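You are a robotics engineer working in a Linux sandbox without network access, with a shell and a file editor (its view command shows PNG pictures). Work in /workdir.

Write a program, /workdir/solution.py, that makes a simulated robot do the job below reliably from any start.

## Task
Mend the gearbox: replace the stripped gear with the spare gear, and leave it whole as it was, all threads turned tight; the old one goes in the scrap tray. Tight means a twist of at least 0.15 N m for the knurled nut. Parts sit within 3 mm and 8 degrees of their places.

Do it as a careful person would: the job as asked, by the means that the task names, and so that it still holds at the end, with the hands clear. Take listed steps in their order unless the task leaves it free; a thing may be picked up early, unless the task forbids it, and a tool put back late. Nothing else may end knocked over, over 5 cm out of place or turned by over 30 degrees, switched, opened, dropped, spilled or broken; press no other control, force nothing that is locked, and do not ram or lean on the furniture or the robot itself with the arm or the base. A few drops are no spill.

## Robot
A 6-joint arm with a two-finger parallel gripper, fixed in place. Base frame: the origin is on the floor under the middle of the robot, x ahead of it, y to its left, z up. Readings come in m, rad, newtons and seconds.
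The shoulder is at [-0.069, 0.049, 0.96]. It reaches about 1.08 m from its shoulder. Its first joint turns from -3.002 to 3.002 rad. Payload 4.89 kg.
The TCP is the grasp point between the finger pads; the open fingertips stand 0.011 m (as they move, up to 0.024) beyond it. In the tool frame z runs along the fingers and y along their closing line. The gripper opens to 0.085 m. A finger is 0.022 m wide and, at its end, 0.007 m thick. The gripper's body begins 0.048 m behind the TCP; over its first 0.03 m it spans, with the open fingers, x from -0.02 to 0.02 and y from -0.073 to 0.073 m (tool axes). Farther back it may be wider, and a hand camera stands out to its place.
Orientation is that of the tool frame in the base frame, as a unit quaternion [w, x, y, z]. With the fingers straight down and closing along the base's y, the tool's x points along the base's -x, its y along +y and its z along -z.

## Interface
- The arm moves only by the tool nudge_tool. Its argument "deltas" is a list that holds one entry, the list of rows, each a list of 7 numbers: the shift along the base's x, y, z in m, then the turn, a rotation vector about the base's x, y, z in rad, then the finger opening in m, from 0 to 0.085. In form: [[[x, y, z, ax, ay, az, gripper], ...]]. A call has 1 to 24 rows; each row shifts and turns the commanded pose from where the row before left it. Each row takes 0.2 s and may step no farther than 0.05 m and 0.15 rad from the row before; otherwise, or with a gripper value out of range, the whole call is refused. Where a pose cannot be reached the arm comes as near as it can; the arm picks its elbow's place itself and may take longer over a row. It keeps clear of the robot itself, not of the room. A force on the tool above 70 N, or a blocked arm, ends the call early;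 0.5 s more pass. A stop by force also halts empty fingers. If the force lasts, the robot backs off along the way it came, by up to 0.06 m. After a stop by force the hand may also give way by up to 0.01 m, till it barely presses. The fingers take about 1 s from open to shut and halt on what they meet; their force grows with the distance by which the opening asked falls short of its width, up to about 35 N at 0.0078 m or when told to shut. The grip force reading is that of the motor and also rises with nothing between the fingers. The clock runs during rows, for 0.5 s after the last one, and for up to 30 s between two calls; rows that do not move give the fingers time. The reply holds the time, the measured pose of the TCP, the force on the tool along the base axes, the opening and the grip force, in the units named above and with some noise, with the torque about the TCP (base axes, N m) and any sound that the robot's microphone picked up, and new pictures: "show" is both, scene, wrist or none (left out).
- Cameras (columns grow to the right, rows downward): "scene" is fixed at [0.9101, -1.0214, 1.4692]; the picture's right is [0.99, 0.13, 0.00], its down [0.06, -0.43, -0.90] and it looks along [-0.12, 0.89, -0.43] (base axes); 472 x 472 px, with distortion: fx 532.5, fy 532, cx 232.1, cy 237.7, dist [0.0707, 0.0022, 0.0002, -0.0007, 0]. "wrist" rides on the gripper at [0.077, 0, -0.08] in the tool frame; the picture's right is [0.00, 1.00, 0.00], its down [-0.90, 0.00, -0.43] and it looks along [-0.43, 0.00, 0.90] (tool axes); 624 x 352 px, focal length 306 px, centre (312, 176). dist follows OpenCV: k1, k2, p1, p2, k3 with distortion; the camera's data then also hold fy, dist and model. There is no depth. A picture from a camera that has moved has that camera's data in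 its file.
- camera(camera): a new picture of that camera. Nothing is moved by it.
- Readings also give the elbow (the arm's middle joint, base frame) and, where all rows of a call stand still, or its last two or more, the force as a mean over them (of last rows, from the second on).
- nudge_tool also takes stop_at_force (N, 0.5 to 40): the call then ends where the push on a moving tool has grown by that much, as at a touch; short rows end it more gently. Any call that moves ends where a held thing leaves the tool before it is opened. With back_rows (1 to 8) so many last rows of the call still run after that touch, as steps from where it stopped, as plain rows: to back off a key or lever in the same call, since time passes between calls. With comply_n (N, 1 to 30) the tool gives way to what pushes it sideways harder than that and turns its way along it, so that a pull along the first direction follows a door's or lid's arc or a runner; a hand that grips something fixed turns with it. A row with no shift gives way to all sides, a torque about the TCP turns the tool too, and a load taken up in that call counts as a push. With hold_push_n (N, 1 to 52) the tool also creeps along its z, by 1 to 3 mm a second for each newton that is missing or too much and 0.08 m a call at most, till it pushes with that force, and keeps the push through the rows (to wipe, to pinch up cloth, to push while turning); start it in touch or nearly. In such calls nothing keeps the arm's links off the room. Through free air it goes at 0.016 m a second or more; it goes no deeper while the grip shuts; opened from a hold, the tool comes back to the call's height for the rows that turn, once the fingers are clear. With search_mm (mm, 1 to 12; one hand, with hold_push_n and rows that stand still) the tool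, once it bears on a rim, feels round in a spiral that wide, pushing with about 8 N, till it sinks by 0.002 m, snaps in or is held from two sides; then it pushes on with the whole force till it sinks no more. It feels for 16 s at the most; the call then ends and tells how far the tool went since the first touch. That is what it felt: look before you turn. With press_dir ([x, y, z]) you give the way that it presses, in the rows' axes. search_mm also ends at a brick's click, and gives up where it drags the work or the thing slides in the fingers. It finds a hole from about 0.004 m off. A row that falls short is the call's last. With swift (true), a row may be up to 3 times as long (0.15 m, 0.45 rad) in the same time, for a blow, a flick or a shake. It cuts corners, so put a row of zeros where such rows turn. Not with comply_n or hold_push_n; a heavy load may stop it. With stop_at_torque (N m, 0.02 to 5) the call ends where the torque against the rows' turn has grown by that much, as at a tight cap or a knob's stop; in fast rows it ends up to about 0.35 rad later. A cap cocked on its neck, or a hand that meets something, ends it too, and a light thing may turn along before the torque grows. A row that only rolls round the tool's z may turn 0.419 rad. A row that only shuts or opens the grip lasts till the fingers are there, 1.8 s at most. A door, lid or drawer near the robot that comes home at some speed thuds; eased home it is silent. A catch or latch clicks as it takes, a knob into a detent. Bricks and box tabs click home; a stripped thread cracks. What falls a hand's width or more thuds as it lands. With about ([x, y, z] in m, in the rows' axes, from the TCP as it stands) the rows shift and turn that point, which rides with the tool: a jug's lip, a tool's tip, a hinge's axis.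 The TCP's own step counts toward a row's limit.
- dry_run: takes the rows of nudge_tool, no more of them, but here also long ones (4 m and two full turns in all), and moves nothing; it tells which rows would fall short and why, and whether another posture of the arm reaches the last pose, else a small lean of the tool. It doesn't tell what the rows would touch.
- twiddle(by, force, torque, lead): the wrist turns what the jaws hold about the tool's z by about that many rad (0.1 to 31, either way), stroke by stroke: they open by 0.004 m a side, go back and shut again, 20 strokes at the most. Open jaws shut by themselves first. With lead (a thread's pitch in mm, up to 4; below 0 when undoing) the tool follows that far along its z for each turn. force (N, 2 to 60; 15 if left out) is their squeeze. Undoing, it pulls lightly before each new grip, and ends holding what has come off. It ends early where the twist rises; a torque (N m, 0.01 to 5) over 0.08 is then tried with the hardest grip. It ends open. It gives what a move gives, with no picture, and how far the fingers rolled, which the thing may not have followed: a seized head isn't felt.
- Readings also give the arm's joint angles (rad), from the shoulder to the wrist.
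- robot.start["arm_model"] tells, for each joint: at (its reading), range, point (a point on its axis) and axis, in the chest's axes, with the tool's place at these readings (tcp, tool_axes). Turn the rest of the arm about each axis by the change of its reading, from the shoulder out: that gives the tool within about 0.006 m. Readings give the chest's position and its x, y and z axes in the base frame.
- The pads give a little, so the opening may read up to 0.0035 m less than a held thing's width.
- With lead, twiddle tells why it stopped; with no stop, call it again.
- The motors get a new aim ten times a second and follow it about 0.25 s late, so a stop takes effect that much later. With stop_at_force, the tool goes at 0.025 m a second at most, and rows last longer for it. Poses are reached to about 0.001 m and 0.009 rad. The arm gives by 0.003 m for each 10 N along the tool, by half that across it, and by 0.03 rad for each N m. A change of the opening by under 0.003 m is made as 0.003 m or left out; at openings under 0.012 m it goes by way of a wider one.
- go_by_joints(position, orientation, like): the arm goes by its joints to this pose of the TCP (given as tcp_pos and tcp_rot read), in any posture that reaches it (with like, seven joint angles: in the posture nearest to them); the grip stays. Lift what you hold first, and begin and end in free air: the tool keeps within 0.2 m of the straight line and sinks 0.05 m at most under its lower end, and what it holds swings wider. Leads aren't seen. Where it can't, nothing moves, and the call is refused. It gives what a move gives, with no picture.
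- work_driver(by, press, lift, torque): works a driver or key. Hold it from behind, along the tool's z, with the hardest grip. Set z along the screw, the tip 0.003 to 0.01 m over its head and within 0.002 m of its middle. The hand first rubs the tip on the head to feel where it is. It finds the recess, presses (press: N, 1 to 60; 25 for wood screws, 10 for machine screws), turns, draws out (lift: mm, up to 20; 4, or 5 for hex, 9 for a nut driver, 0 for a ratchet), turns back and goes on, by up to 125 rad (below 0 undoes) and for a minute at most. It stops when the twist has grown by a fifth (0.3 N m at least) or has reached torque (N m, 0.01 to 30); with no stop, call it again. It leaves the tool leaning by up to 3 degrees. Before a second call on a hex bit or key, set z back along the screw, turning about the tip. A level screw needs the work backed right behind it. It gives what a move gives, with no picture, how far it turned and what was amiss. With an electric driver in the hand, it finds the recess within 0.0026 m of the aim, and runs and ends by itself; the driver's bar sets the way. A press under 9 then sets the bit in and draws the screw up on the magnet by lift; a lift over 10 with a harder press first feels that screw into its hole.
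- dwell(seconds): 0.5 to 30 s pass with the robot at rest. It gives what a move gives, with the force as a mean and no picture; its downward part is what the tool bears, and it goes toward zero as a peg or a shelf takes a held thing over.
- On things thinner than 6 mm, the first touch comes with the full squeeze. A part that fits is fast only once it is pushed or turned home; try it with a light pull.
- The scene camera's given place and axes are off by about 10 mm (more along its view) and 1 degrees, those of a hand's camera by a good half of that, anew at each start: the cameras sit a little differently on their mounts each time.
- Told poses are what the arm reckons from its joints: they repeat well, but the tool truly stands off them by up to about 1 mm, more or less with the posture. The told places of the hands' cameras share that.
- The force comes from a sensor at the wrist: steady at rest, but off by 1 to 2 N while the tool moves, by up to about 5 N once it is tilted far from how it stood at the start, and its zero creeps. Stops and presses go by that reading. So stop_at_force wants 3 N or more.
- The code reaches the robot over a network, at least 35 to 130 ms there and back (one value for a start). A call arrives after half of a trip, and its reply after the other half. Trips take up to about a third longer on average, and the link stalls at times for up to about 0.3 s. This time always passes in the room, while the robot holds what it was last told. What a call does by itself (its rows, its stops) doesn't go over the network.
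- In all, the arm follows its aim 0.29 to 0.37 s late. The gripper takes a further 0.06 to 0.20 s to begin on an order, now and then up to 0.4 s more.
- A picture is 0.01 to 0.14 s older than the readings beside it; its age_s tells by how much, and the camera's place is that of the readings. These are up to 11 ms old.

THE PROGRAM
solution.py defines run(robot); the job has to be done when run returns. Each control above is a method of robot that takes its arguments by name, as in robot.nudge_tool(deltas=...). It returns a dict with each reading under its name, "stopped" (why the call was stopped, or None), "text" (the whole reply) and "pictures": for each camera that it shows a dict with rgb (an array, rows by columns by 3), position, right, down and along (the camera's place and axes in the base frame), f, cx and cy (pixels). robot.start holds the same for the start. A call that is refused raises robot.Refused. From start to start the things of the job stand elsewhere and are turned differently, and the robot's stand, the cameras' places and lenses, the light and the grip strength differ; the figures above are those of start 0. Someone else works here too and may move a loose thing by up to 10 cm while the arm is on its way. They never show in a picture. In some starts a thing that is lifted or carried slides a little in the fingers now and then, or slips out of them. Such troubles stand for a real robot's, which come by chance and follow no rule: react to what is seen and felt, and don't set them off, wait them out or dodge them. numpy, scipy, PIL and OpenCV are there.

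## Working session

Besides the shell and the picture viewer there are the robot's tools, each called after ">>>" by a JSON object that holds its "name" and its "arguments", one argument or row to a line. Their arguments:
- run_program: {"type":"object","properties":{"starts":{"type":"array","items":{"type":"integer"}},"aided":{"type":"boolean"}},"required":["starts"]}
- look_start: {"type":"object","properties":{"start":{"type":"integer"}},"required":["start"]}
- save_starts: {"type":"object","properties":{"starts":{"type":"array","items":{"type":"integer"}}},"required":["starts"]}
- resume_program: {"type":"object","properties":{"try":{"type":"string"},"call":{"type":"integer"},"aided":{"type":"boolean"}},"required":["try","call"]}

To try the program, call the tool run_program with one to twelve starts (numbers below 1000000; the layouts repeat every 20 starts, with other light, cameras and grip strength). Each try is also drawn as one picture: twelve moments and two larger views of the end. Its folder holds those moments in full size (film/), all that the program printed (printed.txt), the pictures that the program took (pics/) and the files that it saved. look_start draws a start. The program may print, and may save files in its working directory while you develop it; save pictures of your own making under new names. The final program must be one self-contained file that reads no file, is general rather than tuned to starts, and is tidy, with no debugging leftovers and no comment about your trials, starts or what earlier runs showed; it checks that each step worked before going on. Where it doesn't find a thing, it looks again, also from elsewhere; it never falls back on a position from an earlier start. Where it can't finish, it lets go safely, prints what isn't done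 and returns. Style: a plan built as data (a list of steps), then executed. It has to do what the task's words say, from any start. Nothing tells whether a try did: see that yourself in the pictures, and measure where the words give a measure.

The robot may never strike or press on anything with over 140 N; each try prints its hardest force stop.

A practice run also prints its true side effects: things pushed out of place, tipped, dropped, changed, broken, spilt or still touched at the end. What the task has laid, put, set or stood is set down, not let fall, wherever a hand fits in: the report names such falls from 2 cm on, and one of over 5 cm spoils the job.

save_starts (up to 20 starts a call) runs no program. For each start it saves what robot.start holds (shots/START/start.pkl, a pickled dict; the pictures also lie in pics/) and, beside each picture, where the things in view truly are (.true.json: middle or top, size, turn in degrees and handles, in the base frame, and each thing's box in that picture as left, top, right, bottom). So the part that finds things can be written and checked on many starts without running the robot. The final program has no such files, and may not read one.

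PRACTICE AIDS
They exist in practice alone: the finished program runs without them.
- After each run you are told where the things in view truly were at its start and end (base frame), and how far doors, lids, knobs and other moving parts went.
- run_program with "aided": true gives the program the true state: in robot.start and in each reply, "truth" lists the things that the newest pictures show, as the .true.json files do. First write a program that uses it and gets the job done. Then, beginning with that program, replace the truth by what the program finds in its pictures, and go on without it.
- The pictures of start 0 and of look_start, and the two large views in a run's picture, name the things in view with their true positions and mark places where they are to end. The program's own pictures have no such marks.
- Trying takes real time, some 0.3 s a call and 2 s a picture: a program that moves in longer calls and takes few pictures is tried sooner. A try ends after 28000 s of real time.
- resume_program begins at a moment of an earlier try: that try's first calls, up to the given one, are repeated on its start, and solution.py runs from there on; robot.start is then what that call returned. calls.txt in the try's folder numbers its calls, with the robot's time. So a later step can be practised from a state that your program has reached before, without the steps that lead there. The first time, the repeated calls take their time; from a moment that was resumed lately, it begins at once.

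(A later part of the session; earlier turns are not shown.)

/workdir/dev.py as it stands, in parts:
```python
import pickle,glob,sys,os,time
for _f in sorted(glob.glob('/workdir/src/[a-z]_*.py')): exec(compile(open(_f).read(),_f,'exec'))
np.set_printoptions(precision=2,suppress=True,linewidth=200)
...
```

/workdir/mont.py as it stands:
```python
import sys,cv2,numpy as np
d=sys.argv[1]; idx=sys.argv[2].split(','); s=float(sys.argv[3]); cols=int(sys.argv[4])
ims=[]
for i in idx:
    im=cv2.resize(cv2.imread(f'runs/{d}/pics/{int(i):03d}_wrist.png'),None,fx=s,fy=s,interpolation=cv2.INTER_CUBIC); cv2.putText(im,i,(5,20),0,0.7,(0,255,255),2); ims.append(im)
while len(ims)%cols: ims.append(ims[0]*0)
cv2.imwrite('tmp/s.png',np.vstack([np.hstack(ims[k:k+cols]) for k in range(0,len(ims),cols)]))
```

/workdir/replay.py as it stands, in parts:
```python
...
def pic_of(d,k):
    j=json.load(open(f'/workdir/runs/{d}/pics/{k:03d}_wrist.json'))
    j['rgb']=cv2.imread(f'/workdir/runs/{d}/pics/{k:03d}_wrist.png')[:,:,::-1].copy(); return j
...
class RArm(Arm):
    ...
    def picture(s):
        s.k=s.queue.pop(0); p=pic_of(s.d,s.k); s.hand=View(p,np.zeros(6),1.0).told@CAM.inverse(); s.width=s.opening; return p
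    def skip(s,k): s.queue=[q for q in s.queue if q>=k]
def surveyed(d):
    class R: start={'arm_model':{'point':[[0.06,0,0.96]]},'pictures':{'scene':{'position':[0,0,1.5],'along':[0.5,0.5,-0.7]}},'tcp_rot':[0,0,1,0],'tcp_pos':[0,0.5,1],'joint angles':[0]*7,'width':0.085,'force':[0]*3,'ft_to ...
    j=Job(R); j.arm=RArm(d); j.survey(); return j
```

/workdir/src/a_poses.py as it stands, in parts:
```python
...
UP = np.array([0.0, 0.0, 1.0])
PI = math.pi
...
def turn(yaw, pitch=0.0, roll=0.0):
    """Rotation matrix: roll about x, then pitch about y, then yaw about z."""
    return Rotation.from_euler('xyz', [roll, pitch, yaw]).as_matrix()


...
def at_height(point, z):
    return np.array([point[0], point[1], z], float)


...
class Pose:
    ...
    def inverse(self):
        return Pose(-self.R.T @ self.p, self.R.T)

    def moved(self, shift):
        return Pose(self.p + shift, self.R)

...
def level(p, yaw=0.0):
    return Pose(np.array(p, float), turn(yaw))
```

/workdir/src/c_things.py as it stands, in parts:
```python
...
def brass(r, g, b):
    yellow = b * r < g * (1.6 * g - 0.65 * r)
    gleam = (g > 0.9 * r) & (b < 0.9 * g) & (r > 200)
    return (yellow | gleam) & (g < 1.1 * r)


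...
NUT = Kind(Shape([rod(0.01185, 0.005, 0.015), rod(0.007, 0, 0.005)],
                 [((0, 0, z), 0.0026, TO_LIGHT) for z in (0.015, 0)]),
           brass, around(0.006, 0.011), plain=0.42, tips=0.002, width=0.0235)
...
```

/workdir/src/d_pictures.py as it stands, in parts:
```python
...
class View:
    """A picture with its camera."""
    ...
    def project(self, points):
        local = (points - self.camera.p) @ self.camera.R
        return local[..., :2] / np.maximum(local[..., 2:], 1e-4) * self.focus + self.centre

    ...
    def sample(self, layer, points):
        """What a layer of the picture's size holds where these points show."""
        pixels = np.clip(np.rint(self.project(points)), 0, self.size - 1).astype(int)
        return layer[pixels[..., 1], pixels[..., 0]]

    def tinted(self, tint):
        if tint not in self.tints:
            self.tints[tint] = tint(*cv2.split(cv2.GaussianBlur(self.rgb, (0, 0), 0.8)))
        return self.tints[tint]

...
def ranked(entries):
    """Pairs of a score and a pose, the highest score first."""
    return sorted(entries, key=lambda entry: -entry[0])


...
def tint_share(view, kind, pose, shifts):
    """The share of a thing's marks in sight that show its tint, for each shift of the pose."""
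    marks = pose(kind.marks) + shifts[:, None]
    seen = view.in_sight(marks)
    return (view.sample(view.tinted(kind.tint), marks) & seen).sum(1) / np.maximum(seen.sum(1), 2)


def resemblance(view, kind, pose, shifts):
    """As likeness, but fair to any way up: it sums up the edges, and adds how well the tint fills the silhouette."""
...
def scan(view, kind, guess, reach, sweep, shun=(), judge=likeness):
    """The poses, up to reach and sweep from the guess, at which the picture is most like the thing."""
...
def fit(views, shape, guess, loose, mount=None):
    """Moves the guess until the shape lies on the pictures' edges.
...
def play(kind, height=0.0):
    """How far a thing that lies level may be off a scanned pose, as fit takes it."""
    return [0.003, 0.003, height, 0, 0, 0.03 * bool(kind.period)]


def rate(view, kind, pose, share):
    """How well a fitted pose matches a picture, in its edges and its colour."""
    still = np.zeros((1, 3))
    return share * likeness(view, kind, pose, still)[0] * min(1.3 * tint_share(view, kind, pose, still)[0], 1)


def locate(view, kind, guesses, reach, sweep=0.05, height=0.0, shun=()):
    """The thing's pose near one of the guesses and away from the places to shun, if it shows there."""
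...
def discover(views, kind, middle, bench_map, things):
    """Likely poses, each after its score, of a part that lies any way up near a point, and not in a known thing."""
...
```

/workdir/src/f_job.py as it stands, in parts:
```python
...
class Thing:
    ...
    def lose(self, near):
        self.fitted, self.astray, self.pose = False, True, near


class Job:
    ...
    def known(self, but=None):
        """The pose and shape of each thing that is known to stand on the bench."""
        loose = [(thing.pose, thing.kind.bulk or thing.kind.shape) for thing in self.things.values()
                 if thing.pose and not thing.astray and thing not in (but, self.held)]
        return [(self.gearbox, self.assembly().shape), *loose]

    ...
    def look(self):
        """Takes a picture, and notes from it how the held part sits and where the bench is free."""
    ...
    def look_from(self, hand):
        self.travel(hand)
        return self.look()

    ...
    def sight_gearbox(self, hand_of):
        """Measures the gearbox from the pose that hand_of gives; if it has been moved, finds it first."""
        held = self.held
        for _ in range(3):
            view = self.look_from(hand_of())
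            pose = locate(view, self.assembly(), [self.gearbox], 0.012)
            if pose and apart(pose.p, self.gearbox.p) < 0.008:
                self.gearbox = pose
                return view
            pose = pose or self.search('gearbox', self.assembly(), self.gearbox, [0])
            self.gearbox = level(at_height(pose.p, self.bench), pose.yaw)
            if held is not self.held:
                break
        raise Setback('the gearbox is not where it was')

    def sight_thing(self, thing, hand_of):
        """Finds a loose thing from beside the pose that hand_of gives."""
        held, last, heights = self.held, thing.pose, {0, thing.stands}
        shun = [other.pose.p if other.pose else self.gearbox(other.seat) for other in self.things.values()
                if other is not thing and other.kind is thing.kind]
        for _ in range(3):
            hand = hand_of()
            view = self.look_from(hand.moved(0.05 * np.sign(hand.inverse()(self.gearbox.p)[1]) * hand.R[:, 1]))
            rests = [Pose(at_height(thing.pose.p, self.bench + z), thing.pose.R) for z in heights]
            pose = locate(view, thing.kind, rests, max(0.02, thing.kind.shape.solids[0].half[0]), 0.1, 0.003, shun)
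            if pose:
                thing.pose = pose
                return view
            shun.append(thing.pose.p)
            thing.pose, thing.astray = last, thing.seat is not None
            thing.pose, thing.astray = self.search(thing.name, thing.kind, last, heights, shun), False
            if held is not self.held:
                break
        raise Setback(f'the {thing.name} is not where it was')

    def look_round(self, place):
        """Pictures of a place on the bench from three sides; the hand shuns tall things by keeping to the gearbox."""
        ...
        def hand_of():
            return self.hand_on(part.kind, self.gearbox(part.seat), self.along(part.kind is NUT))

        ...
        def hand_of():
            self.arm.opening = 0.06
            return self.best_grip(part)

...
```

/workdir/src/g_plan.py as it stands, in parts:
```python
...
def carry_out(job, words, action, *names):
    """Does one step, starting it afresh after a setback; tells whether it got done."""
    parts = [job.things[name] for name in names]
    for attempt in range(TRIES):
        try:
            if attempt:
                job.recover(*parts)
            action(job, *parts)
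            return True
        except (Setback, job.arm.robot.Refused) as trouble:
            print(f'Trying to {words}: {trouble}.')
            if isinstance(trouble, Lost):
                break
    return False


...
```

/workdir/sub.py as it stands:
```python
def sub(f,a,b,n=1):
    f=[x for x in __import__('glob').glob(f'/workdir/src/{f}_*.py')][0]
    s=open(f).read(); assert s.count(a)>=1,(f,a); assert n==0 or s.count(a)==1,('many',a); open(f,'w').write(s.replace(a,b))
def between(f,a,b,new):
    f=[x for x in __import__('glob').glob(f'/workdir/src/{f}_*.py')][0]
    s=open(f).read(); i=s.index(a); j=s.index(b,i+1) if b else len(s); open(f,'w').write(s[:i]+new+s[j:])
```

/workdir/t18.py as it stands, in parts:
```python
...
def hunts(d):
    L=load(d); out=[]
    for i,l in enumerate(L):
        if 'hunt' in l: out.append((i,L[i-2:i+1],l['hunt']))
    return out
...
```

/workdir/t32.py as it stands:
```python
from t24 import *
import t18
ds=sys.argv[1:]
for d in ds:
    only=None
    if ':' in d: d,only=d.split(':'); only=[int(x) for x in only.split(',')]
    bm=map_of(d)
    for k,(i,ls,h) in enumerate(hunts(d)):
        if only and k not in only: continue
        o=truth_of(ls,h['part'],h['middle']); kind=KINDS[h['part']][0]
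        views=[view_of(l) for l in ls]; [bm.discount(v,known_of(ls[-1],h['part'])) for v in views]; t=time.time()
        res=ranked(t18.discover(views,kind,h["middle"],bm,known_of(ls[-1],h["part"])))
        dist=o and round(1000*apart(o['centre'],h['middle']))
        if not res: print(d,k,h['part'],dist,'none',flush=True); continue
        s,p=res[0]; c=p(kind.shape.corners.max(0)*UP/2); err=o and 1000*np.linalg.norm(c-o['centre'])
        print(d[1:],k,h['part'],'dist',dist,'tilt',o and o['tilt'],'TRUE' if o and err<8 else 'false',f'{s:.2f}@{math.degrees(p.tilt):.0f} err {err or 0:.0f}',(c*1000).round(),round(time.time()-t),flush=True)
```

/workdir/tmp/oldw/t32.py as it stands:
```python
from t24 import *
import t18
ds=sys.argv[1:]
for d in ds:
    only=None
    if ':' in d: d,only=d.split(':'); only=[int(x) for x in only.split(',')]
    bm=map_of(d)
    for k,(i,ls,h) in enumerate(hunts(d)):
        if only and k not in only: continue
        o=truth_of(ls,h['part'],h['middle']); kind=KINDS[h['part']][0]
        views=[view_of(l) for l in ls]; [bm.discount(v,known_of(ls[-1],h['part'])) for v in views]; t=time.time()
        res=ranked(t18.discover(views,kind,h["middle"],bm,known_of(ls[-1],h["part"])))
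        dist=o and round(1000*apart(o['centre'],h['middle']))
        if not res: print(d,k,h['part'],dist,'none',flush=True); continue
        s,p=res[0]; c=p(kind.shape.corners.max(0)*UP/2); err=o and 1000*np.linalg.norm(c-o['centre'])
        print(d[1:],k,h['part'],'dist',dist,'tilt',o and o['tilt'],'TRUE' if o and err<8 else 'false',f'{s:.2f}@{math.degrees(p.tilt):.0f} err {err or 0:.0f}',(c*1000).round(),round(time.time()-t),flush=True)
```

>>> {"name": "run_program", "arguments": {
  "starts": [136,137,138,139,140,141,142,143,151,154,149,144]
}}

```text
start 136: the program ran to its end; ended at 764 s after 438 calls; force stops 0; side effects: none; picture: runs/038_start136/film.png
truly, at the start (base frame, m): gearbox middle [0.663, 0.581, 0.789], turned -98.0 degrees; black gear middle [0.667, 0.608, 0.798], turned -98.0 degrees; metal gear middle [0.659, 0.555, 0.798], turned -98.0 degrees; spare gear middle [0.881, 0.426, 0.771], turned -77.0 degrees; gearbox bridge middle [0.663, 0.581, 0.815], turned -98.0 degrees; knurled nut middle [0.673, 0.647, 0.826], turned -98.0 degrees; knurled nut middle [0.654, 0.516, 0.826], turned -98.0 degrees; stripped gear middle [0.663, 0.581, 0.799], turned -98.0 degrees; scrap top [0.529, 0.736, 0.754], turned -27.0 degrees
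truly, at the end (base frame, m): gearbox middle [0.662, 0.58, 0.789], turned -98.0 degrees; black gear middle [0.666, 0.606, 0.798], turned -98.0 degrees; metal gear middle [0.658, 0.553, 0.798], turned -98.0 degrees; spare gear middle [0.662, 0.58, 0.799], turned 31.0 degrees; gearbox bridge middle [0.662, 0.58, 0.815], turned -98.0 degrees; knurled nut middle [0.672, 0.645, 0.826], turned -123.0 degrees; knurled nut middle [0.653, 0.514, 0.826], turned 42.0 degrees; stripped gear middle [0.529, 0.734, 0.765], turned -126.0 degrees; scrap top [0.529, 0.736, 0.754], turned -27.0 degrees; scrap tray middle [0.529, 0.736, 0.762], turned -27.0 degrees
truly, parts that move: brass wool slides from 0 (shut) to 12 (open) mm: -0 at the start, -0 to -0 on the way, -0 at the end
Trying to put the spare gear on the axle: it slipped out of the fingers.
The gearbox is mended.

start 137: the program ran to its end; ended at 735 s after 446 calls; force stops 0; side effects: none; picture: runs/038_start137/film.png
truly, at the start (base frame, m): gearbox middle [0.704, 0.59, 0.789], turned -39.0 degrees; metal gear middle [0.725, 0.573, 0.798], turned -39.0 degrees; spare gear middle [0.837, 0.439, 0.771], turned -40.0 degrees; gearbox bridge middle [0.704, 0.59, 0.815], turned -39.0 degrees; knurled nut middle [0.652, 0.631, 0.826], turned -39.0 degrees; knurled nut middle [0.755, 0.548, 0.826], turned -39.0 degrees; stripped gear middle [0.704, 0.59, 0.799], turned -39.0 degrees; scrap top [0.58, 0.729, 0.754], turned -43.0 degrees
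truly, at the end (base frame, m): gearbox middle [0.703, 0.588, 0.789], turned -39.0 degrees; black gear middle [0.682, 0.605, 0.798], turned -39.0 degrees; metal gear middle [0.723, 0.571, 0.798], turned -39.0 degrees; spare gear middle [0.703, 0.588, 0.799], turned -106.0 degrees; gearbox bridge middle [0.703, 0.588, 0.815], turned -40.0 degrees; knurled nut middle [0.652, 0.63, 0.826], turned -59.0 degrees; knurled nut middle [0.754, 0.546, 0.826], turned -117.0 degrees; stripped gear middle [0.581, 0.729, 0.765], turned 51.0 degrees; scrap top [0.58, 0.729, 0.754], turned -43.0 degrees; scrap tray middle [0.58, 0.729, 0.762], turned -43.0 degrees; spares block middle [0.836, 0.438, 0.761], turned -40.0 degrees
truly, parts that move: brass wool slides from 0 (shut) to 12 (open) mm: -0 at the start, -0 to -0 on the way, -0 at the end; rover switch turns from -10 (shut) to 10 (open) degrees: -10 at the start, -10 to -10 on the way, -10 at the end
Trying to unscrew the first nut: it slipped out of the fingers.
The gearbox is mended.

start 138: the program ran to its end; ended at 652 s after 396 calls; force stops 0; side effects: none; picture: runs/038_start138/film.png
truly, at the start (base frame, m): gearbox middle [0.686, 0.455, 0.789], turned -55.0 degrees; black gear middle [0.671, 0.478, 0.798], turned -55.0 degrees; metal gear middle [0.701, 0.433, 0.798], turned -55.0 degrees; spare gear middle [0.867, 0.408, 0.771], turned -45.0 degrees; gearbox bridge middle [0.686, 0.455, 0.815], turned -55.0 degrees; knurled nut middle [0.648, 0.51, 0.826], turned -55.0 degrees; knurled nut middle [0.723, 0.401, 0.826], turned -55.0 degrees; stripped gear middle [0.686, 0.455, 0.799], turned -55.0 degrees; scrap top [0.533, 0.641, 0.754], turned -20.0 degrees; scrap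 tray middle [0.533, 0.641, 0.762], turned -20.0 degrees
truly, at the end (base frame, m): gearbox middle [0.688, 0.456, 0.789], turned -55.0 degrees; black gear middle [0.673, 0.479, 0.798], turned -55.0 degrees; metal gear middle [0.704, 0.434, 0.798], turned -55.0 degrees; spare gear middle [0.688, 0.456, 0.799], turned -78.0 degrees; gearbox bridge middle [0.689, 0.456, 0.815], turned -55.0 degrees; knurled nut middle [0.651, 0.511, 0.826], turned 130.0 degrees; knurled nut middle [0.726, 0.402, 0.826], turned 147.0 degrees; stripped gear middle [0.535, 0.638, 0.765], turned 50.0 degrees; scrap top [0.533, 0.641, 0.754], turned -20.0 degrees; scrap tray middle [0.533, 0.641, 0.762], turned -20.0 degrees; spares block middle [0.867, 0.408, 0.761], turned -45.0 degrees; lamp circuit board middle [0.81, 0.64, 0.761], turned -54.0 degrees
truly, parts that move: brass wool slides from 0 (shut) to 12 (open) mm: -0 at the start, -0 to -0 on the way, -0 at the end
The gearbox is mended.

start 139: the program ran to its end; ended at 657 s after 439 calls; force stops 0; side effects: none; picture: runs/038_start139/film.png
truly, at the start (base frame, m): gearbox middle [0.652, 0.52, 0.789], turned 4.0 degrees; metal gear middle [0.679, 0.522, 0.798], turned 4.0 degrees; spare gear middle [0.802, 0.401, 0.771], turned -57.0 degrees; gearbox bridge middle [0.652, 0.52, 0.815], turned 4.0 degrees; knurled nut middle [0.586, 0.515, 0.826], turned 4.0 degrees; knurled nut middle [0.718, 0.524, 0.826], turned 4.0 degrees; stripped gear middle [0.652, 0.52, 0.799], turned 4.0 degrees
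truly, at the end (base frame, m): gearbox middle [0.65, 0.519, 0.789], turned 4.0 degrees; black gear middle [0.623, 0.517, 0.798], turned 4.0 degrees; metal gear middle [0.677, 0.52, 0.798], turned 4.0 degrees; spare gear middle [0.65, 0.518, 0.799], turned -20.0 degrees; gearbox bridge middle [0.65, 0.518, 0.815], turned 3.0 degrees; knurled nut middle [0.584, 0.514, 0.826], turned -99.0 degrees; knurled nut middle [0.716, 0.523, 0.826], turned 24.0 degrees; stripped gear middle [0.498, 0.768, 0.765], turned 57.0 degrees; scrap top [0.496, 0.768, 0.754], turned -40.0 degrees; spares block middle [0.802, 0.401, 0.761], turned -57.0 degrees; pliers middle [0.842, 0.584, 0.758], turned -28.0 degrees; lamp circuit board middle [0.739, 0.711, 0.761], turned -54.0 degrees
truly, parts that move: brass wool slides from 0 (shut) to 12 (open) mm: -0 at the start, -0 to -0 on the way, -0 at the end; rover switch turns from -10 (shut) to 10 (open) degrees: -10 at the start, -10 to -10 on the way, -10 at the end; right drive wheel turns from 0 (shut) to 360 (open) degrees: 0 at the start, 0 to 0 on the way, 0 at the end; caster ball turns from 0 (shut) to 360 (open) degrees: 0 at the start, 0 to 0 on the way, 0 at the end
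Trying to screw the first nut tight: the first nut is no longer where it was.
The gearbox is mended.

start 140: the program ran to its end; ended at 751 s after 474 calls; force stops 0; side effects: none; picture: runs/038_start140/film.png
truly, at the start (base frame, m): gearbox middle [0.732, 0.442, 0.789], turned -66.0 degrees; black gear middle [0.721, 0.467, 0.798], turned -66.0 degrees; metal gear middle [0.743, 0.417, 0.798], turned -66.0 degrees; spare gear middle [0.918, 0.318, 0.771], turned -64.0 degrees; gearbox bridge middle [0.732, 0.442, 0.815], turned -66.0 degrees; knurled nut middle [0.705, 0.502, 0.826], turned -66.0 degrees; knurled nut middle [0.759, 0.382, 0.826], turned -66.0 degrees; stripped gear middle [0.732, 0.442, 0.799], turned -66.0 degrees; scrap top [0.642, 0.642, 0.754], turned -24.0 degrees
truly, at the end (base frame, m): gearbox middle [0.733, 0.444, 0.789], turned -66.0 degrees; black gear middle [0.722, 0.469, 0.798], turned -66.0 degrees; metal gear middle [0.744, 0.419, 0.798], turned -66.0 degrees; spare gear middle [0.733, 0.444, 0.799], turned 31.0 degrees; gearbox bridge middle [0.733, 0.444, 0.815], turned -66.0 degrees; knurled nut middle [0.707, 0.504, 0.826], turned 122.0 degrees; knurled nut middle [0.76, 0.384, 0.826], turned -70.0 degrees; stripped gear middle [0.642, 0.644, 0.765], turned -135.0 degrees; scrap top [0.642, 0.642, 0.754], turned -24.0 degrees; scrap tray middle [0.642, 0.642, 0.762], turned -24.0 degrees; solder reel middle [0.806, 0.629, 0.761], turned -45.0 degrees
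truly, parts that move: brass wool slides from 0 (shut) to 12 (open) mm: -0 at the start, -0 to -0 on the way, -0 at the end
Trying to screw the first nut tight: the first nut is nowhere to be seen.
The gearbox is mended.

start 141: the program ran to its end; ended at 643 s after 405 calls; force stops 0; side effects: none; picture: runs/038_start141/film.png
truly, at the start (base frame, m): gearbox middle [0.621, 0.579, 0.789], turned -20.0 degrees; spare gear middle [0.809, 0.48, 0.771], turned -34.0 degrees; gearbox bridge middle [0.621, 0.579, 0.815], turned -20.0 degrees; stripped gear middle [0.621, 0.579, 0.799], turned -20.0 degrees; scrap top [0.501, 0.784, 0.754], turned -68.0 degrees
truly, at the end (base frame, m): gearbox middle [0.622, 0.58, 0.789], turned -21.0 degrees; black gear middle [0.596, 0.589, 0.798], turned -21.0 degrees; metal gear middle [0.647, 0.57, 0.798], turned -21.0 degrees; spare gear middle [0.622, 0.58, 0.799], turned -89.0 degrees; gearbox bridge middle [0.622, 0.58, 0.815], turned -21.0 degrees; knurled nut middle [0.56, 0.603, 0.826], turned 98.0 degrees; knurled nut middle [0.683, 0.556, 0.826], turned 19.0 degrees; stripped gear middle [0.501, 0.782, 0.765], turned 57.0 degrees; scrap top [0.501, 0.784, 0.754], turned -68.0 degrees; spares block middle [0.809, 0.48, 0.761], turned -34.0 degrees; scrap tray middle [0.501, 0.784, 0.762], turned -68.0 degrees
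truly, parts that move: brass wool slides from 0 (shut) to 12 (open) mm: -0 at the start, -0 to -0 on the way, -0 at the end; extractor rotor turns from 0 (shut) to 360 (open) degrees: 0 at the start, 0 to 0 on the way, 0 at the end
The gearbox is mended.

start 142: the program ran to its end; ended at 630 s after 399 calls; force stops 0; side effects: none; picture: runs/038_start142/film.png
truly, at the start (base frame, m): gearbox middle [0.774, 0.432, 0.789], turned -66.0 degrees; black gear middle [0.763, 0.457, 0.798], turned -66.0 degrees; metal gear middle [0.785, 0.408, 0.798], turned -66.0 degrees; spare gear middle [0.96, 0.377, 0.771], turned -28.0 degrees; gearbox bridge middle [0.774, 0.432, 0.815], turned -66.0 degrees; knurled nut middle [0.747, 0.493, 0.826], turned -66.0 degrees; knurled nut middle [0.801, 0.372, 0.826], turned -66.0 degrees; stripped gear middle [0.774, 0.432, 0.799], turned -66.0 degrees; scrap top [0.636, 0.583, 0.754], turned -6.0 degrees
truly, at the end (base frame, m): gearbox middle [0.774, 0.433, 0.789], turned -66.0 degrees; black gear middle [0.763, 0.458, 0.798], turned -66.0 degrees; metal gear middle [0.785, 0.408, 0.798], turned -66.0 degrees; spare gear middle [0.774, 0.433, 0.799], turned 65.0 degrees; gearbox bridge middle [0.774, 0.433, 0.815], turned -66.0 degrees; knurled nut middle [0.746, 0.493, 0.826], turned 173.0 degrees; knurled nut middle [0.801, 0.373, 0.826], turned -59.0 degrees; stripped gear middle [0.637, 0.581, 0.765], turned -138.0 degrees; scrap top [0.636, 0.583, 0.754], turned -6.0 degrees; scrap tray middle [0.636, 0.583, 0.762], turned -6.0 degrees
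truly, parts that move: brass wool slides from 0 (shut) to 12 (open) mm: -0 at the start, -0 to -0 on the way, -0 at the end; rover switch turns from -10 (shut) to 10 (open) degrees: -10 at the start, -10 to -10 on the way, -10 at the end
The gearbox is mended.

start 143: the program ran to its end; ended at 712 s after 431 calls; force stops 0; side effects: none; picture: runs/038_start143/film.png
truly, at the start (base frame, m): gearbox middle [0.634, 0.55, 0.789], turned -60.0 degrees; black gear middle [0.62, 0.573, 0.798], turned -60.0 degrees; metal gear middle [0.647, 0.526, 0.798], turned -60.0 degrees; spare gear middle [0.852, 0.389, 0.771], turned -58.0 degrees; gearbox bridge middle [0.634, 0.55, 0.815], turned -60.0 degrees; knurled nut middle [0.601, 0.607, 0.826], turned -60.0 degrees; knurled nut middle [0.666, 0.493, 0.826], turned -60.0 degrees; stripped gear middle [0.634, 0.55, 0.799], turned -60.0 degrees; scrap top [0.483, 0.669, 0.754], turned -26.0 degrees
truly, at the end (base frame, m): gearbox middle [0.634, 0.551, 0.789], turned -60.0 degrees; black gear middle [0.621, 0.575, 0.798], turned -60.0 degrees; metal gear middle [0.648, 0.528, 0.798], turned -60.0 degrees; spare gear middle [0.634, 0.551, 0.799], turned 93.0 degrees; gearbox bridge middle [0.634, 0.552, 0.815], turned -60.0 degrees; knurled nut middle [0.602, 0.609, 0.826], turned 120.0 degrees; knurled nut middle [0.667, 0.494, 0.826], turned 144.0 degrees; stripped gear middle [0.485, 0.669, 0.765], turned -126.0 degrees; scrap top [0.483, 0.669, 0.754], turned -26.0 degrees; scrap tray middle [0.483, 0.669, 0.762], turned -26.0 degrees; lamp circuit board middle [0.774, 0.675, 0.761], turned -54.0 degrees; solder reel middle [0.7, 0.735, 0.761], turned -45.0 degrees
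truly, parts that move: brass wool slides from 0 (shut) to 12 (open) mm: -0 at the start, -0 to -0 on the way, -0 at the end; rover switch turns from -10 (shut) to 10 (open) degrees: -10 at the start, -10 to -10 on the way, -10 at the end
Trying to put the bridge back: it slipped out of the fingers.
The gearbox is mended.

start 151: the program ran to its end; ended at 1202 s after 731 calls; force stops 0; side effects: none; picture: runs/038_start151/film.png
truly, at the start (base frame, m): gearbox middle [0.756, 0.496, 0.789], turned -45.0 degrees; black gear middle [0.737, 0.515, 0.798], turned -45.0 degrees; metal gear middle [0.775, 0.476, 0.798], turned -45.0 degrees; spare gear middle [0.955, 0.412, 0.771], turned -28.0 degrees; gearbox bridge middle [0.756, 0.496, 0.815], turned -45.0 degrees; knurled nut middle [0.71, 0.543, 0.826], turned -45.0 degrees; knurled nut middle [0.803, 0.449, 0.826], turned -45.0 degrees; stripped gear middle [0.756, 0.496, 0.799], turned -45.0 degrees; scrap top [0.604, 0.679, 0.754], turned -44.0 degrees
truly, at the end (base frame, m): gearbox middle [0.755, 0.495, 0.789], turned -46.0 degrees; black gear middle [0.736, 0.514, 0.798], turned -46.0 degrees; metal gear middle [0.774, 0.475, 0.798], turned -46.0 degrees; spare gear middle [0.755, 0.495, 0.799], turned -97.0 degrees; gearbox bridge middle [0.755, 0.495, 0.815], turned -46.0 degrees; knurled nut middle [0.709, 0.542, 0.826], turned -22.0 degrees; knurled nut middle [0.8, 0.447, 0.826], turned -97.0 degrees; stripped gear middle [0.606, 0.68, 0.765], turned 39.0 degrees; scrap top [0.604, 0.679, 0.754], turned -44.0 degrees; scrap tray middle [0.604, 0.679, 0.762], turned -44.0 degrees
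truly, parts that move: brass wool slides from 0 (shut) to 12 (open) mm: -0 at the start, -0 to -0 on the way, -0 at the end; rover switch turns from -10 (shut) to 10 (open) degrees: -10 at the start, -10 to -10 on the way, -10 at the end
Trying to screw the first nut tight: the first nut is nowhere to be seen.
Trying to screw the first nut tight: it slipped out of the fingers.
The gearbox is mended.

start 154: the program ran to its end; ended at 675 s after 411 calls; force stops 0; side effects: none; picture: runs/038_start154/film.png
truly, at the start (base frame, m): gearbox middle [0.731, 0.471, 0.789], turned -44.0 degrees; black gear middle [0.712, 0.489, 0.798], turned -44.0 degrees; metal gear middle [0.751, 0.452, 0.798], turned -44.0 degrees; spare gear middle [0.96, 0.376, 0.771], turned -45.0 degrees; gearbox bridge middle [0.731, 0.471, 0.815], turned -44.0 degrees; knurled nut middle [0.684, 0.516, 0.826], turned -44.0 degrees; knurled nut middle [0.779, 0.425, 0.826], turned -44.0 degrees; stripped gear middle [0.731, 0.471, 0.799], turned -44.0 degrees; scrap top [0.677, 0.697, 0.754], turned -69.0 degrees
truly, at the end (base frame, m): gearbox middle [0.73, 0.469, 0.789], turned -44.0 degrees; black gear middle [0.71, 0.488, 0.798], turned -44.0 degrees; metal gear middle [0.749, 0.451, 0.798], turned -44.0 degrees; spare gear middle [0.73, 0.469, 0.799], turned -110.0 degrees; gearbox bridge middle [0.73, 0.47, 0.815], turned -44.0 degrees; knurled nut middle [0.682, 0.515, 0.826], turned -84.0 degrees; knurled nut middle [0.777, 0.423, 0.826], turned 180.0 degrees; stripped gear middle [0.675, 0.692, 0.765], turned 37.0 degrees; scrap top [0.677, 0.697, 0.754], turned -69.0 degrees
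truly, parts that move: brass wool slides from 0 (shut) to 12 (open) mm: -0 at the start, -0 to -0 on the way, -0 at the end
The gearbox is mended.

start 149: the program ran to its end; ended at 636 s after 398 calls; force stops 0; side effects: none; picture: runs/038_start149/film.png
truly, at the start (base frame, m): gearbox middle [0.728, 0.388, 0.789], turned -16.0 degrees; black gear middle [0.702, 0.396, 0.798], turned -16.0 degrees; metal gear middle [0.754, 0.381, 0.798], turned -16.0 degrees; spare gear middle [0.863, 0.276, 0.771], turned -51.0 degrees; gearbox bridge middle [0.728, 0.388, 0.815], turned -16.0 degrees; knurled nut middle [0.665, 0.406, 0.826], turned -16.0 degrees; knurled nut middle [0.792, 0.37, 0.826], turned -16.0 degrees; stripped gear middle [0.728, 0.388, 0.799], turned -16.0 degrees; scrap top [0.618, 0.578, 0.754], turned -7.0 degrees; scrap tray middle [0.618, 0.578, 0.762], turned -7.0 degrees
truly, at the end (base frame, m): gearbox middle [0.727, 0.39, 0.789], turned -16.0 degrees; black gear middle [0.701, 0.397, 0.798], turned -16.0 degrees; metal gear middle [0.753, 0.382, 0.798], turned -16.0 degrees; spare gear middle [0.727, 0.39, 0.799], turned -84.0 degrees; gearbox bridge middle [0.727, 0.39, 0.815], turned -16.0 degrees; knurled nut middle [0.663, 0.408, 0.826], turned 57.0 degrees; knurled nut middle [0.79, 0.372, 0.826], turned -119.0 degrees; stripped gear middle [0.619, 0.576, 0.765], turned 32.0 degrees; scrap top [0.618, 0.578, 0.754], turned -7.0 degrees; spares block middle [0.863, 0.276, 0.761], turned -51.0 degrees; scrap tray middle [0.618, 0.578, 0.762], turned -7.0 degrees; lamp circuit board middle [0.845, 0.534, 0.761], turned -54.0 degrees; solder reel middle [0.771, 0.594, 0.761], turned -45.0 degrees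; pliers middle [0.948, 0.407, 0.758], turned -28.0 degrees
truly, parts that move: brass wool slides from 0 (shut) to 12 (open) mm: -0 at the start, -0 to -0 on the way, -0 at the end; rover switch turns from -10 (shut) to 10 (open) degrees: -10 at the start, -10 to -10 on the way, -10 at the end
The gearbox is mended.

start 144: the program ran to its end; ended at 658 s after 396 calls; force stops 0; side effects: none; picture: runs/038_start144/film.png
truly, at the start (base frame, m): gearbox middle [0.725, 0.414, 0.789], turned -21.0 degrees; black gear middle [0.7, 0.424, 0.798], turned -21.0 degrees; metal gear middle [0.75, 0.404, 0.798], turned -21.0 degrees; spare gear middle [0.847, 0.327, 0.771], turned -41.0 degrees; gearbox bridge middle [0.725, 0.414, 0.815], turned -21.0 degrees; knurled nut middle [0.664, 0.438, 0.826], turned -21.0 degrees; knurled nut middle [0.787, 0.39, 0.826], turned -21.0 degrees; stripped gear middle [0.725, 0.414, 0.799], turned -21.0 degrees; scrap top [0.556, 0.606, 0.754], turned -27.0 degrees
truly, at the end (base frame, m): gearbox middle [0.725, 0.413, 0.789], turned -21.0 degrees; black gear middle [0.699, 0.423, 0.798], turned -21.0 degrees; metal gear middle [0.75, 0.404, 0.798], turned -21.0 degrees; spare gear middle [0.725, 0.414, 0.799], turned -84.0 degrees; gearbox bridge middle [0.725, 0.413, 0.815], turned -21.0 degrees; knurled nut middle [0.663, 0.437, 0.826], turned 22.0 degrees; knurled nut middle [0.786, 0.39, 0.826], turned -149.0 degrees; stripped gear middle [0.558, 0.607, 0.765], turned 61.0 degrees; scrap top [0.556, 0.606, 0.754], turned -27.0 degrees; spares block middle [0.847, 0.327, 0.761], turned -41.0 degrees; lamp circuit board middle [0.809, 0.57, 0.761], turned -54.0 degrees; pliers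 middle [0.913, 0.442, 0.758], turned -28.0 degrees; scrap tray middle [0.556, 0.606, 0.762], turned -27.0 degrees; solder reel middle [0.735, 0.63, 0.761], turned -45.0 degrees
truly, parts that move: brass wool slides from 0 (shut) to 12 (open) mm: -0 at the start, -0 to -0 on the way, -0 at the end
The gearbox is mended.
```

```bash
cd /workdir; for s in 140 151; do ls runs/038_start$s/pics | grep wrist.png | sort -n | sed 's/_wrist.png//' | tr '\n' ','; echo; done
```

```text
000,003,007,011,015,019,023,027,030,034,035,039,049,095,107,111,158,170,173,177,189,193,201,211,217,222,229,235,238,254,258,263,269,274,277,292,296,300,303,306,310,313,316,320,327,330,333,355,358,361,366,371,375,380,383,439,443,448,453,458,461,518,525,
000,003,007,011,015,019,023,027,031,034,035,039,050,100,112,116,158,170,174,179,191,194,203,213,217,223,228,235,238,254,258,264,268,273,277,288,295,300,303,306,309,312,316,320,326,329,333,353,356,359,363,377,388,391,394,398,401,404,407,411,414,417,459,462,465,468,472,481,492,503,519,522,526,533,536,539,542,545,548,552,555,558,561,564,567,570,574,577,580,583,586,589,592,595,599,630,633,636,641,646,650,655,659,711,715,720,727,732,735,784,790,
```

```bash
cd /workdir; python mont.py 038_start140 107,292,296,300,303,306,310,313,316,320,327,330,333,355,358,361,366,371,375,380 0.52 4; cp tmp/s.png tmp/s1.png;  python mont.py 038_start151 112,295,300,303,306,309,312,316,320,326,329,333,353,356,359,363,377,388,391,394,459,472,481,492 0.52 4; cp tmp/s.png tmp/s2.png
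```

```text
(no output)
```

View /workdir/tmp/s1.png

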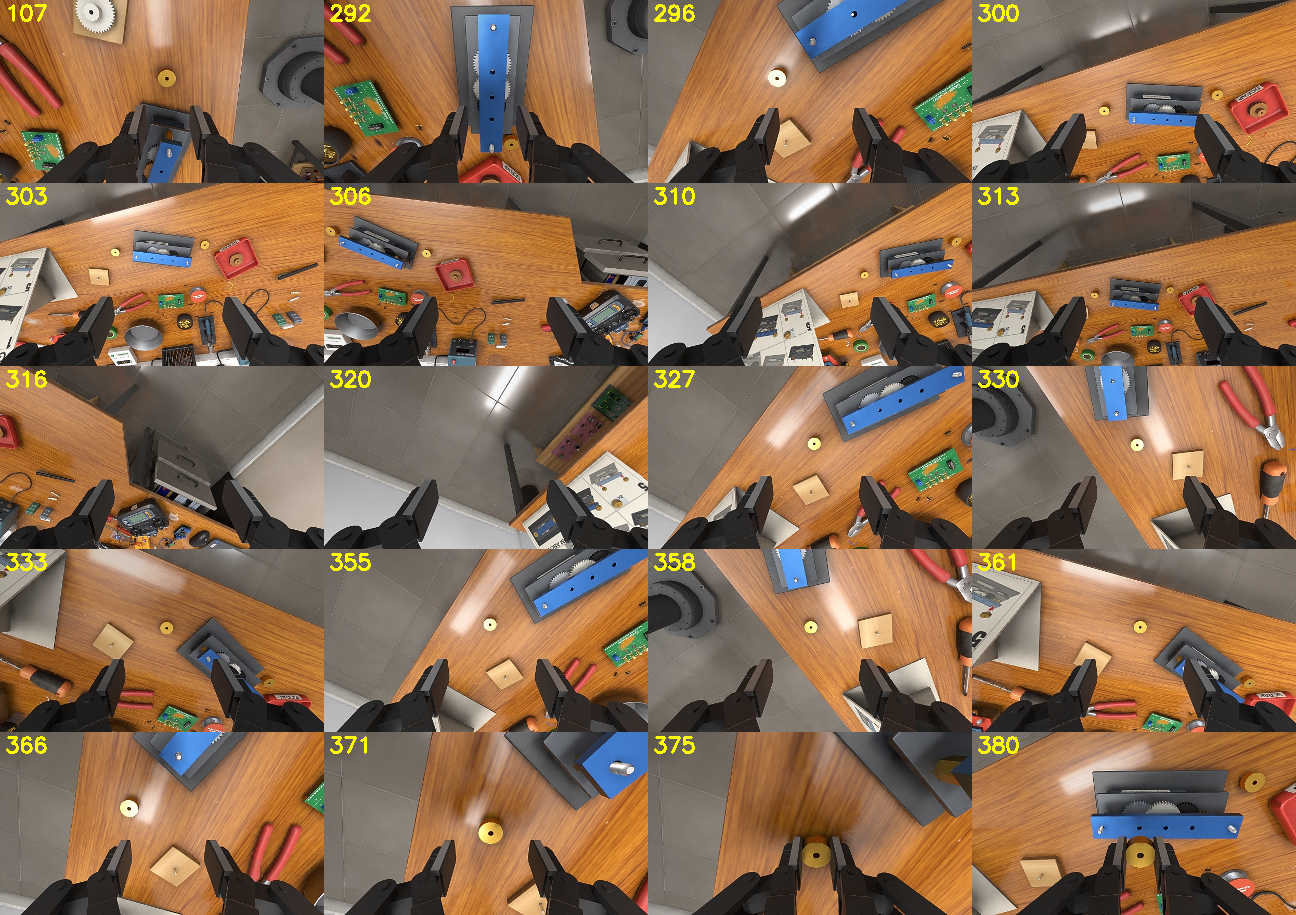

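View /workdir/tmp/s2.png

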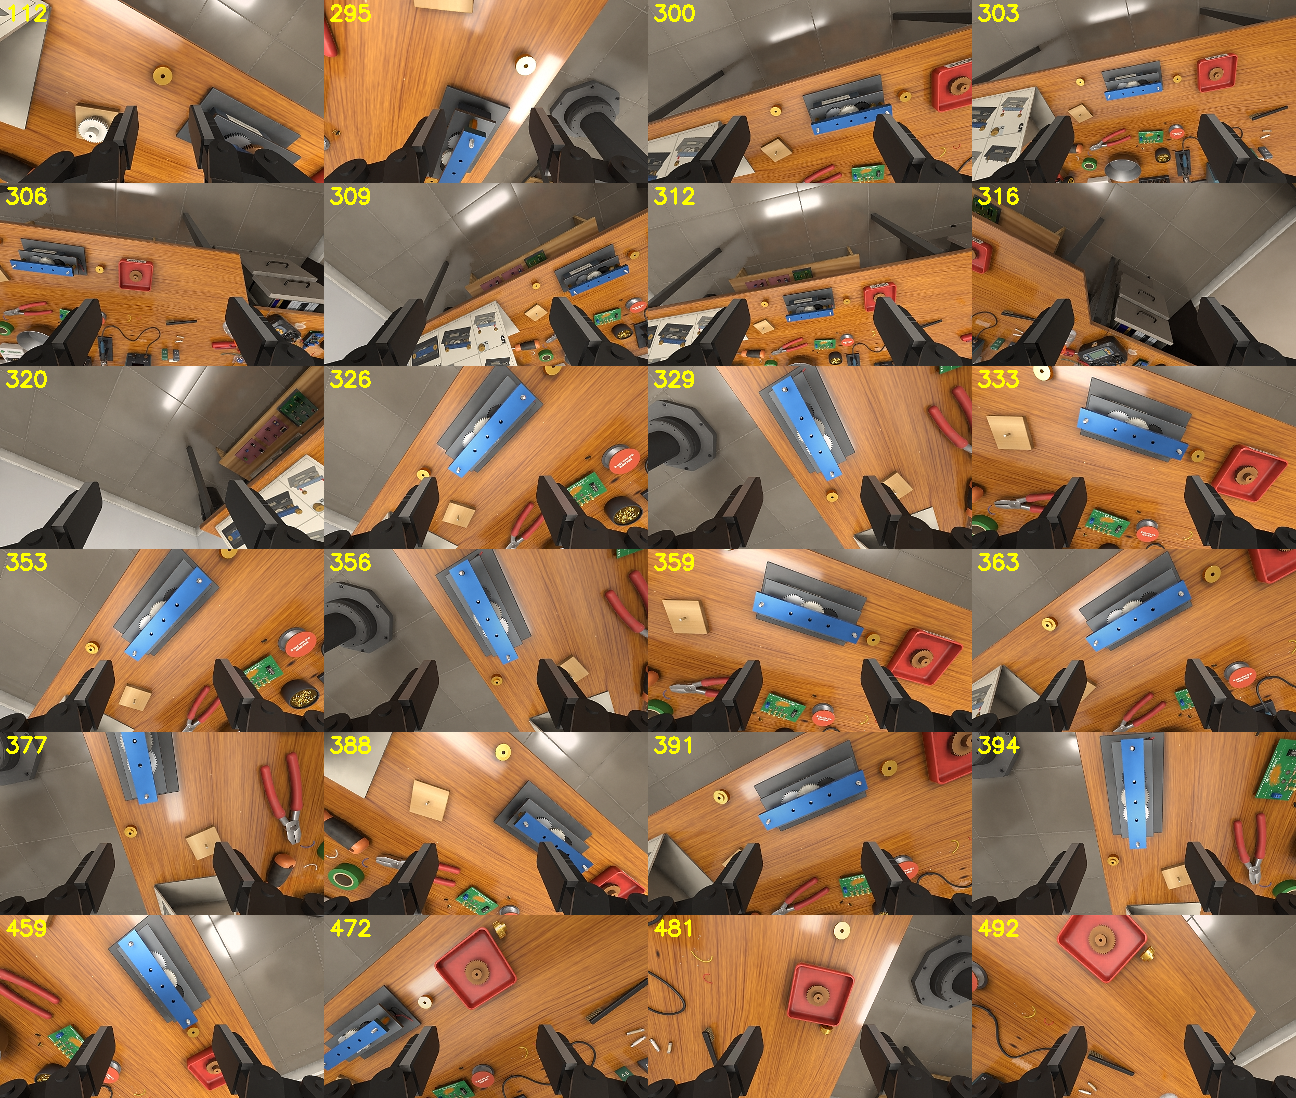

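```bash
cd /workdir; cat > t45.py <<'E'
from replay import *
ims=[]
for d,ks,c in (('038_start140',(296,366,355,330),None),('038_start151',(295,333,388,472),None)):
    j=surveyed(d); print(d,j.gain)
    j.arm.skip(112 if '151' in d else 107); v=j.look()
    mid=j.arm.hand.p; p=locate(v,NUT,[level(at_height(mid,j.bench))],0.02); print(p.p)
    for k in ks:
        j.arm.skip(k); j.arm.queue=[k]+j.arm.queue; j.arm.opening=0.06; v=j.look()
        raw=pic_of(d,k)['rgb']
        print(k,v.sample(raw,p(NUT.marks)).tolist()[:3],'share',tint_share(v,NUT,p,np.zeros((1,3))))
        for kind in (NUT,replace(NUT,tint=whatever)):
            r=[(round(rate(v,kind,*fit([v],kind.shape,x,play(kind,0.003))),2)) for x in scan(v,kind,p,0.02,0)]; print('   ',kind.tint.__name__,r)
        c=np.rint(v.project(p(0.01*UP))).astype(int); im=np.pad(raw,((40,40),(40,40),(0,0)))[max(c[1],0):max(c[1],0)+80,max(c[0],0):max(c[0],0)+80]
        ims.append(cv2.resize(im,(320,320),interpolation=cv2.INTER_CUBIC))
cv2.imwrite('tmp/s.png',np.vstack([np.hstack(ims[:4]),np.hstack(ims[4:])])[:,:,::-1])
E
timeout 300 python t45.py
```

```text
038_start140 [0.94 0.93 0.97]
[0.81 0.33 0.75]
296 [[251, 254, 236], [251, 254, 238], [250, 252, 239]] share [0.17]
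    brass [np.float64(0.06)]
    whatever [np.float64(0.59), np.float64(0.04), np.float64(0.01)]
366 [[243, 214, 196], [235, 203, 185], [241, 212, 194]] share [0.]
    brass [np.float64(0.1)]
    whatever [np.float64(0.15), np.float64(0.04), np.float64(0.01)]
355 [[195, 134, 95], [202, 142, 97], [204, 144, 98]] share [0.]
    brass [np.float64(0.09)]
    whatever [np.float64(0.09), np.float64(0.02), np.float64(0.02)]
330 [[254, 254, 216], [253, 254, 221], [255, 253, 207]] share [1.]
    brass [np.float64(0.58)]
    whatever [np.float64(0.58), np.float64(0.04), np.float64(0.01)]
038_start151 [1.04 1.08 1.2 ]
[0.84 0.36 0.75]
295 [[255, 254, 239], [255, 255, 241], [255, 255, 248]] share [0.]
    brass [np.float64(0.05)]
    whatever [np.float64(0.59), np.float64(0.03), np.float64(0.04)]
333 [[255, 254, 211], [255, 255, 220], [255, 254, 226]] share [1.]
    brass [np.float64(0.53)]
    whatever [np.float64(0.53), np.float64(0.02), np.float64(0.02)]
388 [[246, 198, 165], [239, 189, 157], [239, 187, 150]] share [0.]
    brass [np.float64(0.66), np.float64(0.01)]
    whatever [np.float64(0.66), np.float64(0.02), np.float64(0.01)]
472 [[175, 116, 74], [181, 122, 77], [192, 132, 80]] share [0.]
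    brass []
    whatever [np.float64(0.0), np.float64(0.01)]
```

View /workdir/tmp/s.png

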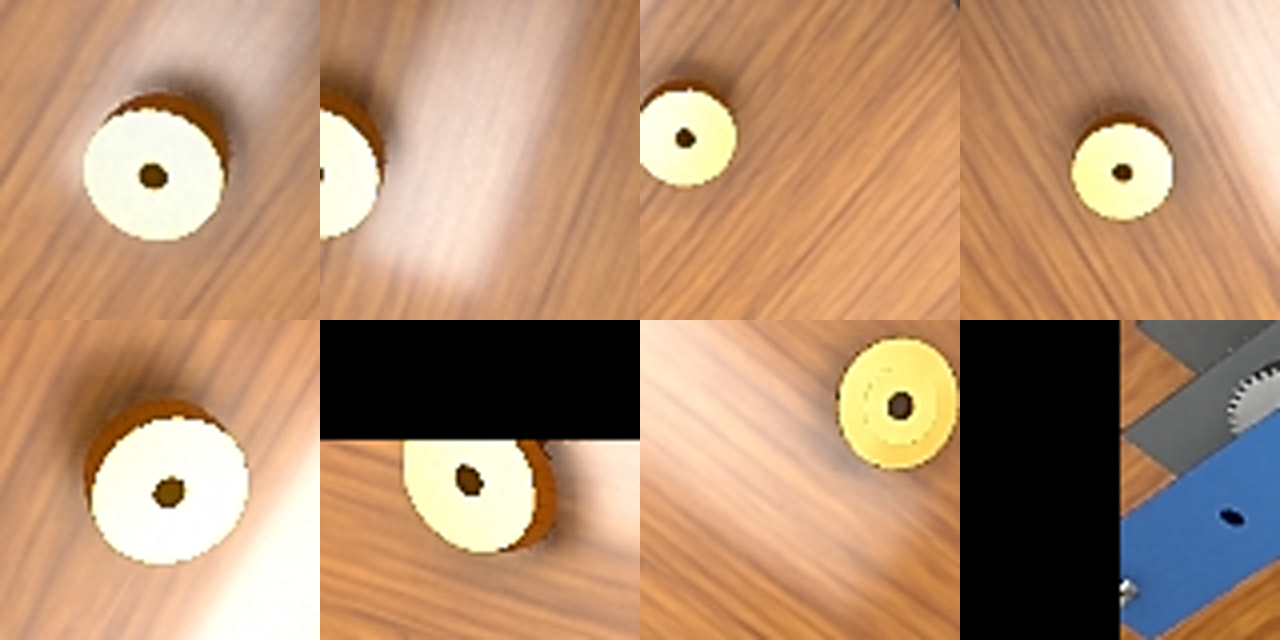

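```bash
cd /workdir; cat > tmp/e4.py <<'E'
import sys; sys.path.insert(0,'/workdir')
from sub import *
sub('c','''    return (yellow | gleam) & (g < 1.1 * r)
''','''    dazzle = (r > 0.96 * r.max()) & (g > 0.96 * g.max())
    return (yellow | gleam) & (g < 1.1 * r) | dazzle
''')
sub('f','''        for _ in range(3):
            hand = hand_of()
            view = self.look_from(hand.moved(0.05 * np.sign(hand.inverse()(self.gearbox.p)[1]) * hand.R[:, 1]))
''','''        for attempt, aside in enumerate((0.05, 0.07, 0.05)):
            hand = hand_of()
            view = self.look_from(hand.moved(aside * np.sign(hand.inverse()(self.gearbox.p)[1]) * hand.R[:, 1]))
''')
sub('f','''            shun.append(thing.pose.p)
''','''            if attempt:
                shun.append(thing.pose.p)
''')
E
python tmp/e4.py
cat > t46.py <<'E'
from replay import *
for d,k0,k1 in (('038_start140',107,327),('038_start151',112,326)):
    j=surveyed(d); T=j.things
    j.arm.skip(k0); n=T['first nut']; n.fitted=False; v=View(j.arm.picture(),j.mount,j.gain)
    p=locate(v,NUT,[level(at_height(j.arm.hand.p,j.bench))],0.02)
    T['spare gear'].fitted=True; T['spare gear'].pose=None; T['stripped gear'].fitted=False; T['second nut'].fitted=False
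    j.arm.skip(295); j.arm.opening=0.06; v=View(j.arm.picture(),j.mount,j.gain); q=locate(v,NUT,[p],0.02,0.1,0.003); print(j.arm.k,'close look',q and q.p-p.p)
    n.lose(p); j.arm.skip(k1); vs=j.look_round(p.p)
    r=ranked(discover(vs,NUT,p.p,j.bench_map,j.known()))
    print(d,[(f'{s:.2f}',((q(0.0075*UP)-p(0.0075*UP))*1000).round().tolist(),round(math.degrees(q.tilt))) for s,q in r])
    cube=0.0005*np.array(list(product(range(-4,5),repeat=3)))
    for nm,q in (('up',p),('down',Pose(p.p+0.015*UP,turn(0,PI)))):
        sc=np.array([resemblance(v,NUT,q,cube) for v in vs]); i=sc.mean(0).argmax(); print('   ',nm,sc[:,i],sc.mean(0).max().round(2),cube[i]*1000)
E
timeout 400 python t46.py
```

```text
296 close look [ 0. -0. -0.]
038_start140 [('1.29', [1.0, 0.0, 2.0], 12), ('1.28', [1.0, -0.0, 2.0], 13), ('1.28', [1.0, 0.0, 2.0], 13)]
    up [1.23 1.19 1.34] 1.25 [0. 0. 2.]
    down [0.89 0.74 1.  ] 0.88 [0.5 0.  2. ]
295 close look [ 0. -0.  0.]
038_start151 [('1.03', [-1.0, 1.0, 6.0], 145), ('1.00', [-2.0, 1.0, 7.0], 141), ('0.98', [-0.0, -1.0, 5.0], 150)]
    up [0.72 1.09 0.98] 0.93 [ 0.  -0.5  1.5]
    down [0.52 0.85 0.92] 0.77 [ 1.5 -1.5  2. ]
```

```bash
cd /workdir; cat > t47.py <<'E'
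from t18 import *
import collections
def old(r,g,b):
    yellow = b * r < g * (1.6 * g - 0.65 * r)
    gleam = (g > 0.9 * r) & (b < 0.9 * g) & (r > 200)
    return (yellow | gleam) & (g < 1.1 * r)
rows=[]
for f in sorted(glob.glob('runs/0[12]*/log.pkl')):
    d=f.split('/')[1]
    try: H=hunts(d)
    except Exception: continue
    for k,(i,ls,h) in enumerate(H):
        if 'nut' in h['part']:
            n=0
            for l in ls:
                v=View(l['pic'],l['mount'],l['gain']); n+=(v.tinted(brass)&~v.tinted(old)).sum()
            rows.append((n,d,k))
rows.sort(reverse=True); by=collections.defaultdict(list)
for n,d,k in rows:
    if len(by[d])<3 and n>150: by[d].append(k)
print(' '.join(d+':'+','.join(map(str,ks)) for d,ks in by.items() if ks)); print([int(r[0]) for r in rows],file=sys.stderr)
E
timeout 300 python t47.py > tmp/round3.txt; cat tmp/round3.txt
```

```text
018_start81:9,1,4 022_start90:13,20,19 018_start90:3,5,11 022_start87:4,3,0 021_start96:4,11,3 022_start84:3,2,5 021_start90:6,2,5 021_start84:1,10,11 018_start84:1,2,12 021_start87:2,0,1 022_start99:0,2,1 023_start107:3 022_start93:4 023_start106:1[3609, 2950, 2591, 2399, 2316, 2271, 2255, 2194, 2174, 2154, 2067, 1926, 1923, 1897, 1841, 1803, 1707, 1697, 1612, 1558, 1517, 1514, 1484, 1480, 1416, 1416, 1352, 1240, 1196, 1175, 1149, 1132, 1100, 1091, 1084, 1049, 922, 913, 889, 852, 849, 819, 816, 810, 805, 804, 800, 785, 734, 715, 711, 705, 689, 683, 682, 677, 666, 666, 665, 656, 600, 596, 555, 522, 518, 513, 494, 489, 485, 463, 453, 442, 420, 415, 396, 387, 374, 372, 369, 359, 343, 339, 331, 321, 315, 315, 303, 303, 271, 271, 210, 209, 206, 179, 173, 168, 151, 149, 141, 138, 124, 121, 121, 109, 97, 83, 81, 80, 75, 74, 72, 68, 62, 50, 49, 47, 42, 39, 38, 27, 27, 26, 25, 21, 21, 19, 18, 16, 14, 14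, 13, 12, 12, 10, 8, 8, 8, 6, 6, 6, 5, 5, 5, 3, 3, 2, 2, 2, 2, 1, 1, 1, 0, 0, 0, 0, 0]
```

```bash
cd /workdir; A=$(cat tmp/round3.txt); sed 's#/workdir/src/#/workdir/old/src_038/#' dev.py > tmp/oldw/dev.py; (cd tmp/oldw; timeout 1500 python t32.py $A > ../b32.txt 2>&1) & timeout 1500 python t32.py $A > tmp/a32.txt 2>&1; wait; paste -d'\n' tmp/b32.txt tmp/a32.txt
```

```text
Still running in the background as job /tmp/bash_jobs.1000/8a5fb0b3bf11 (pid 10765).
```

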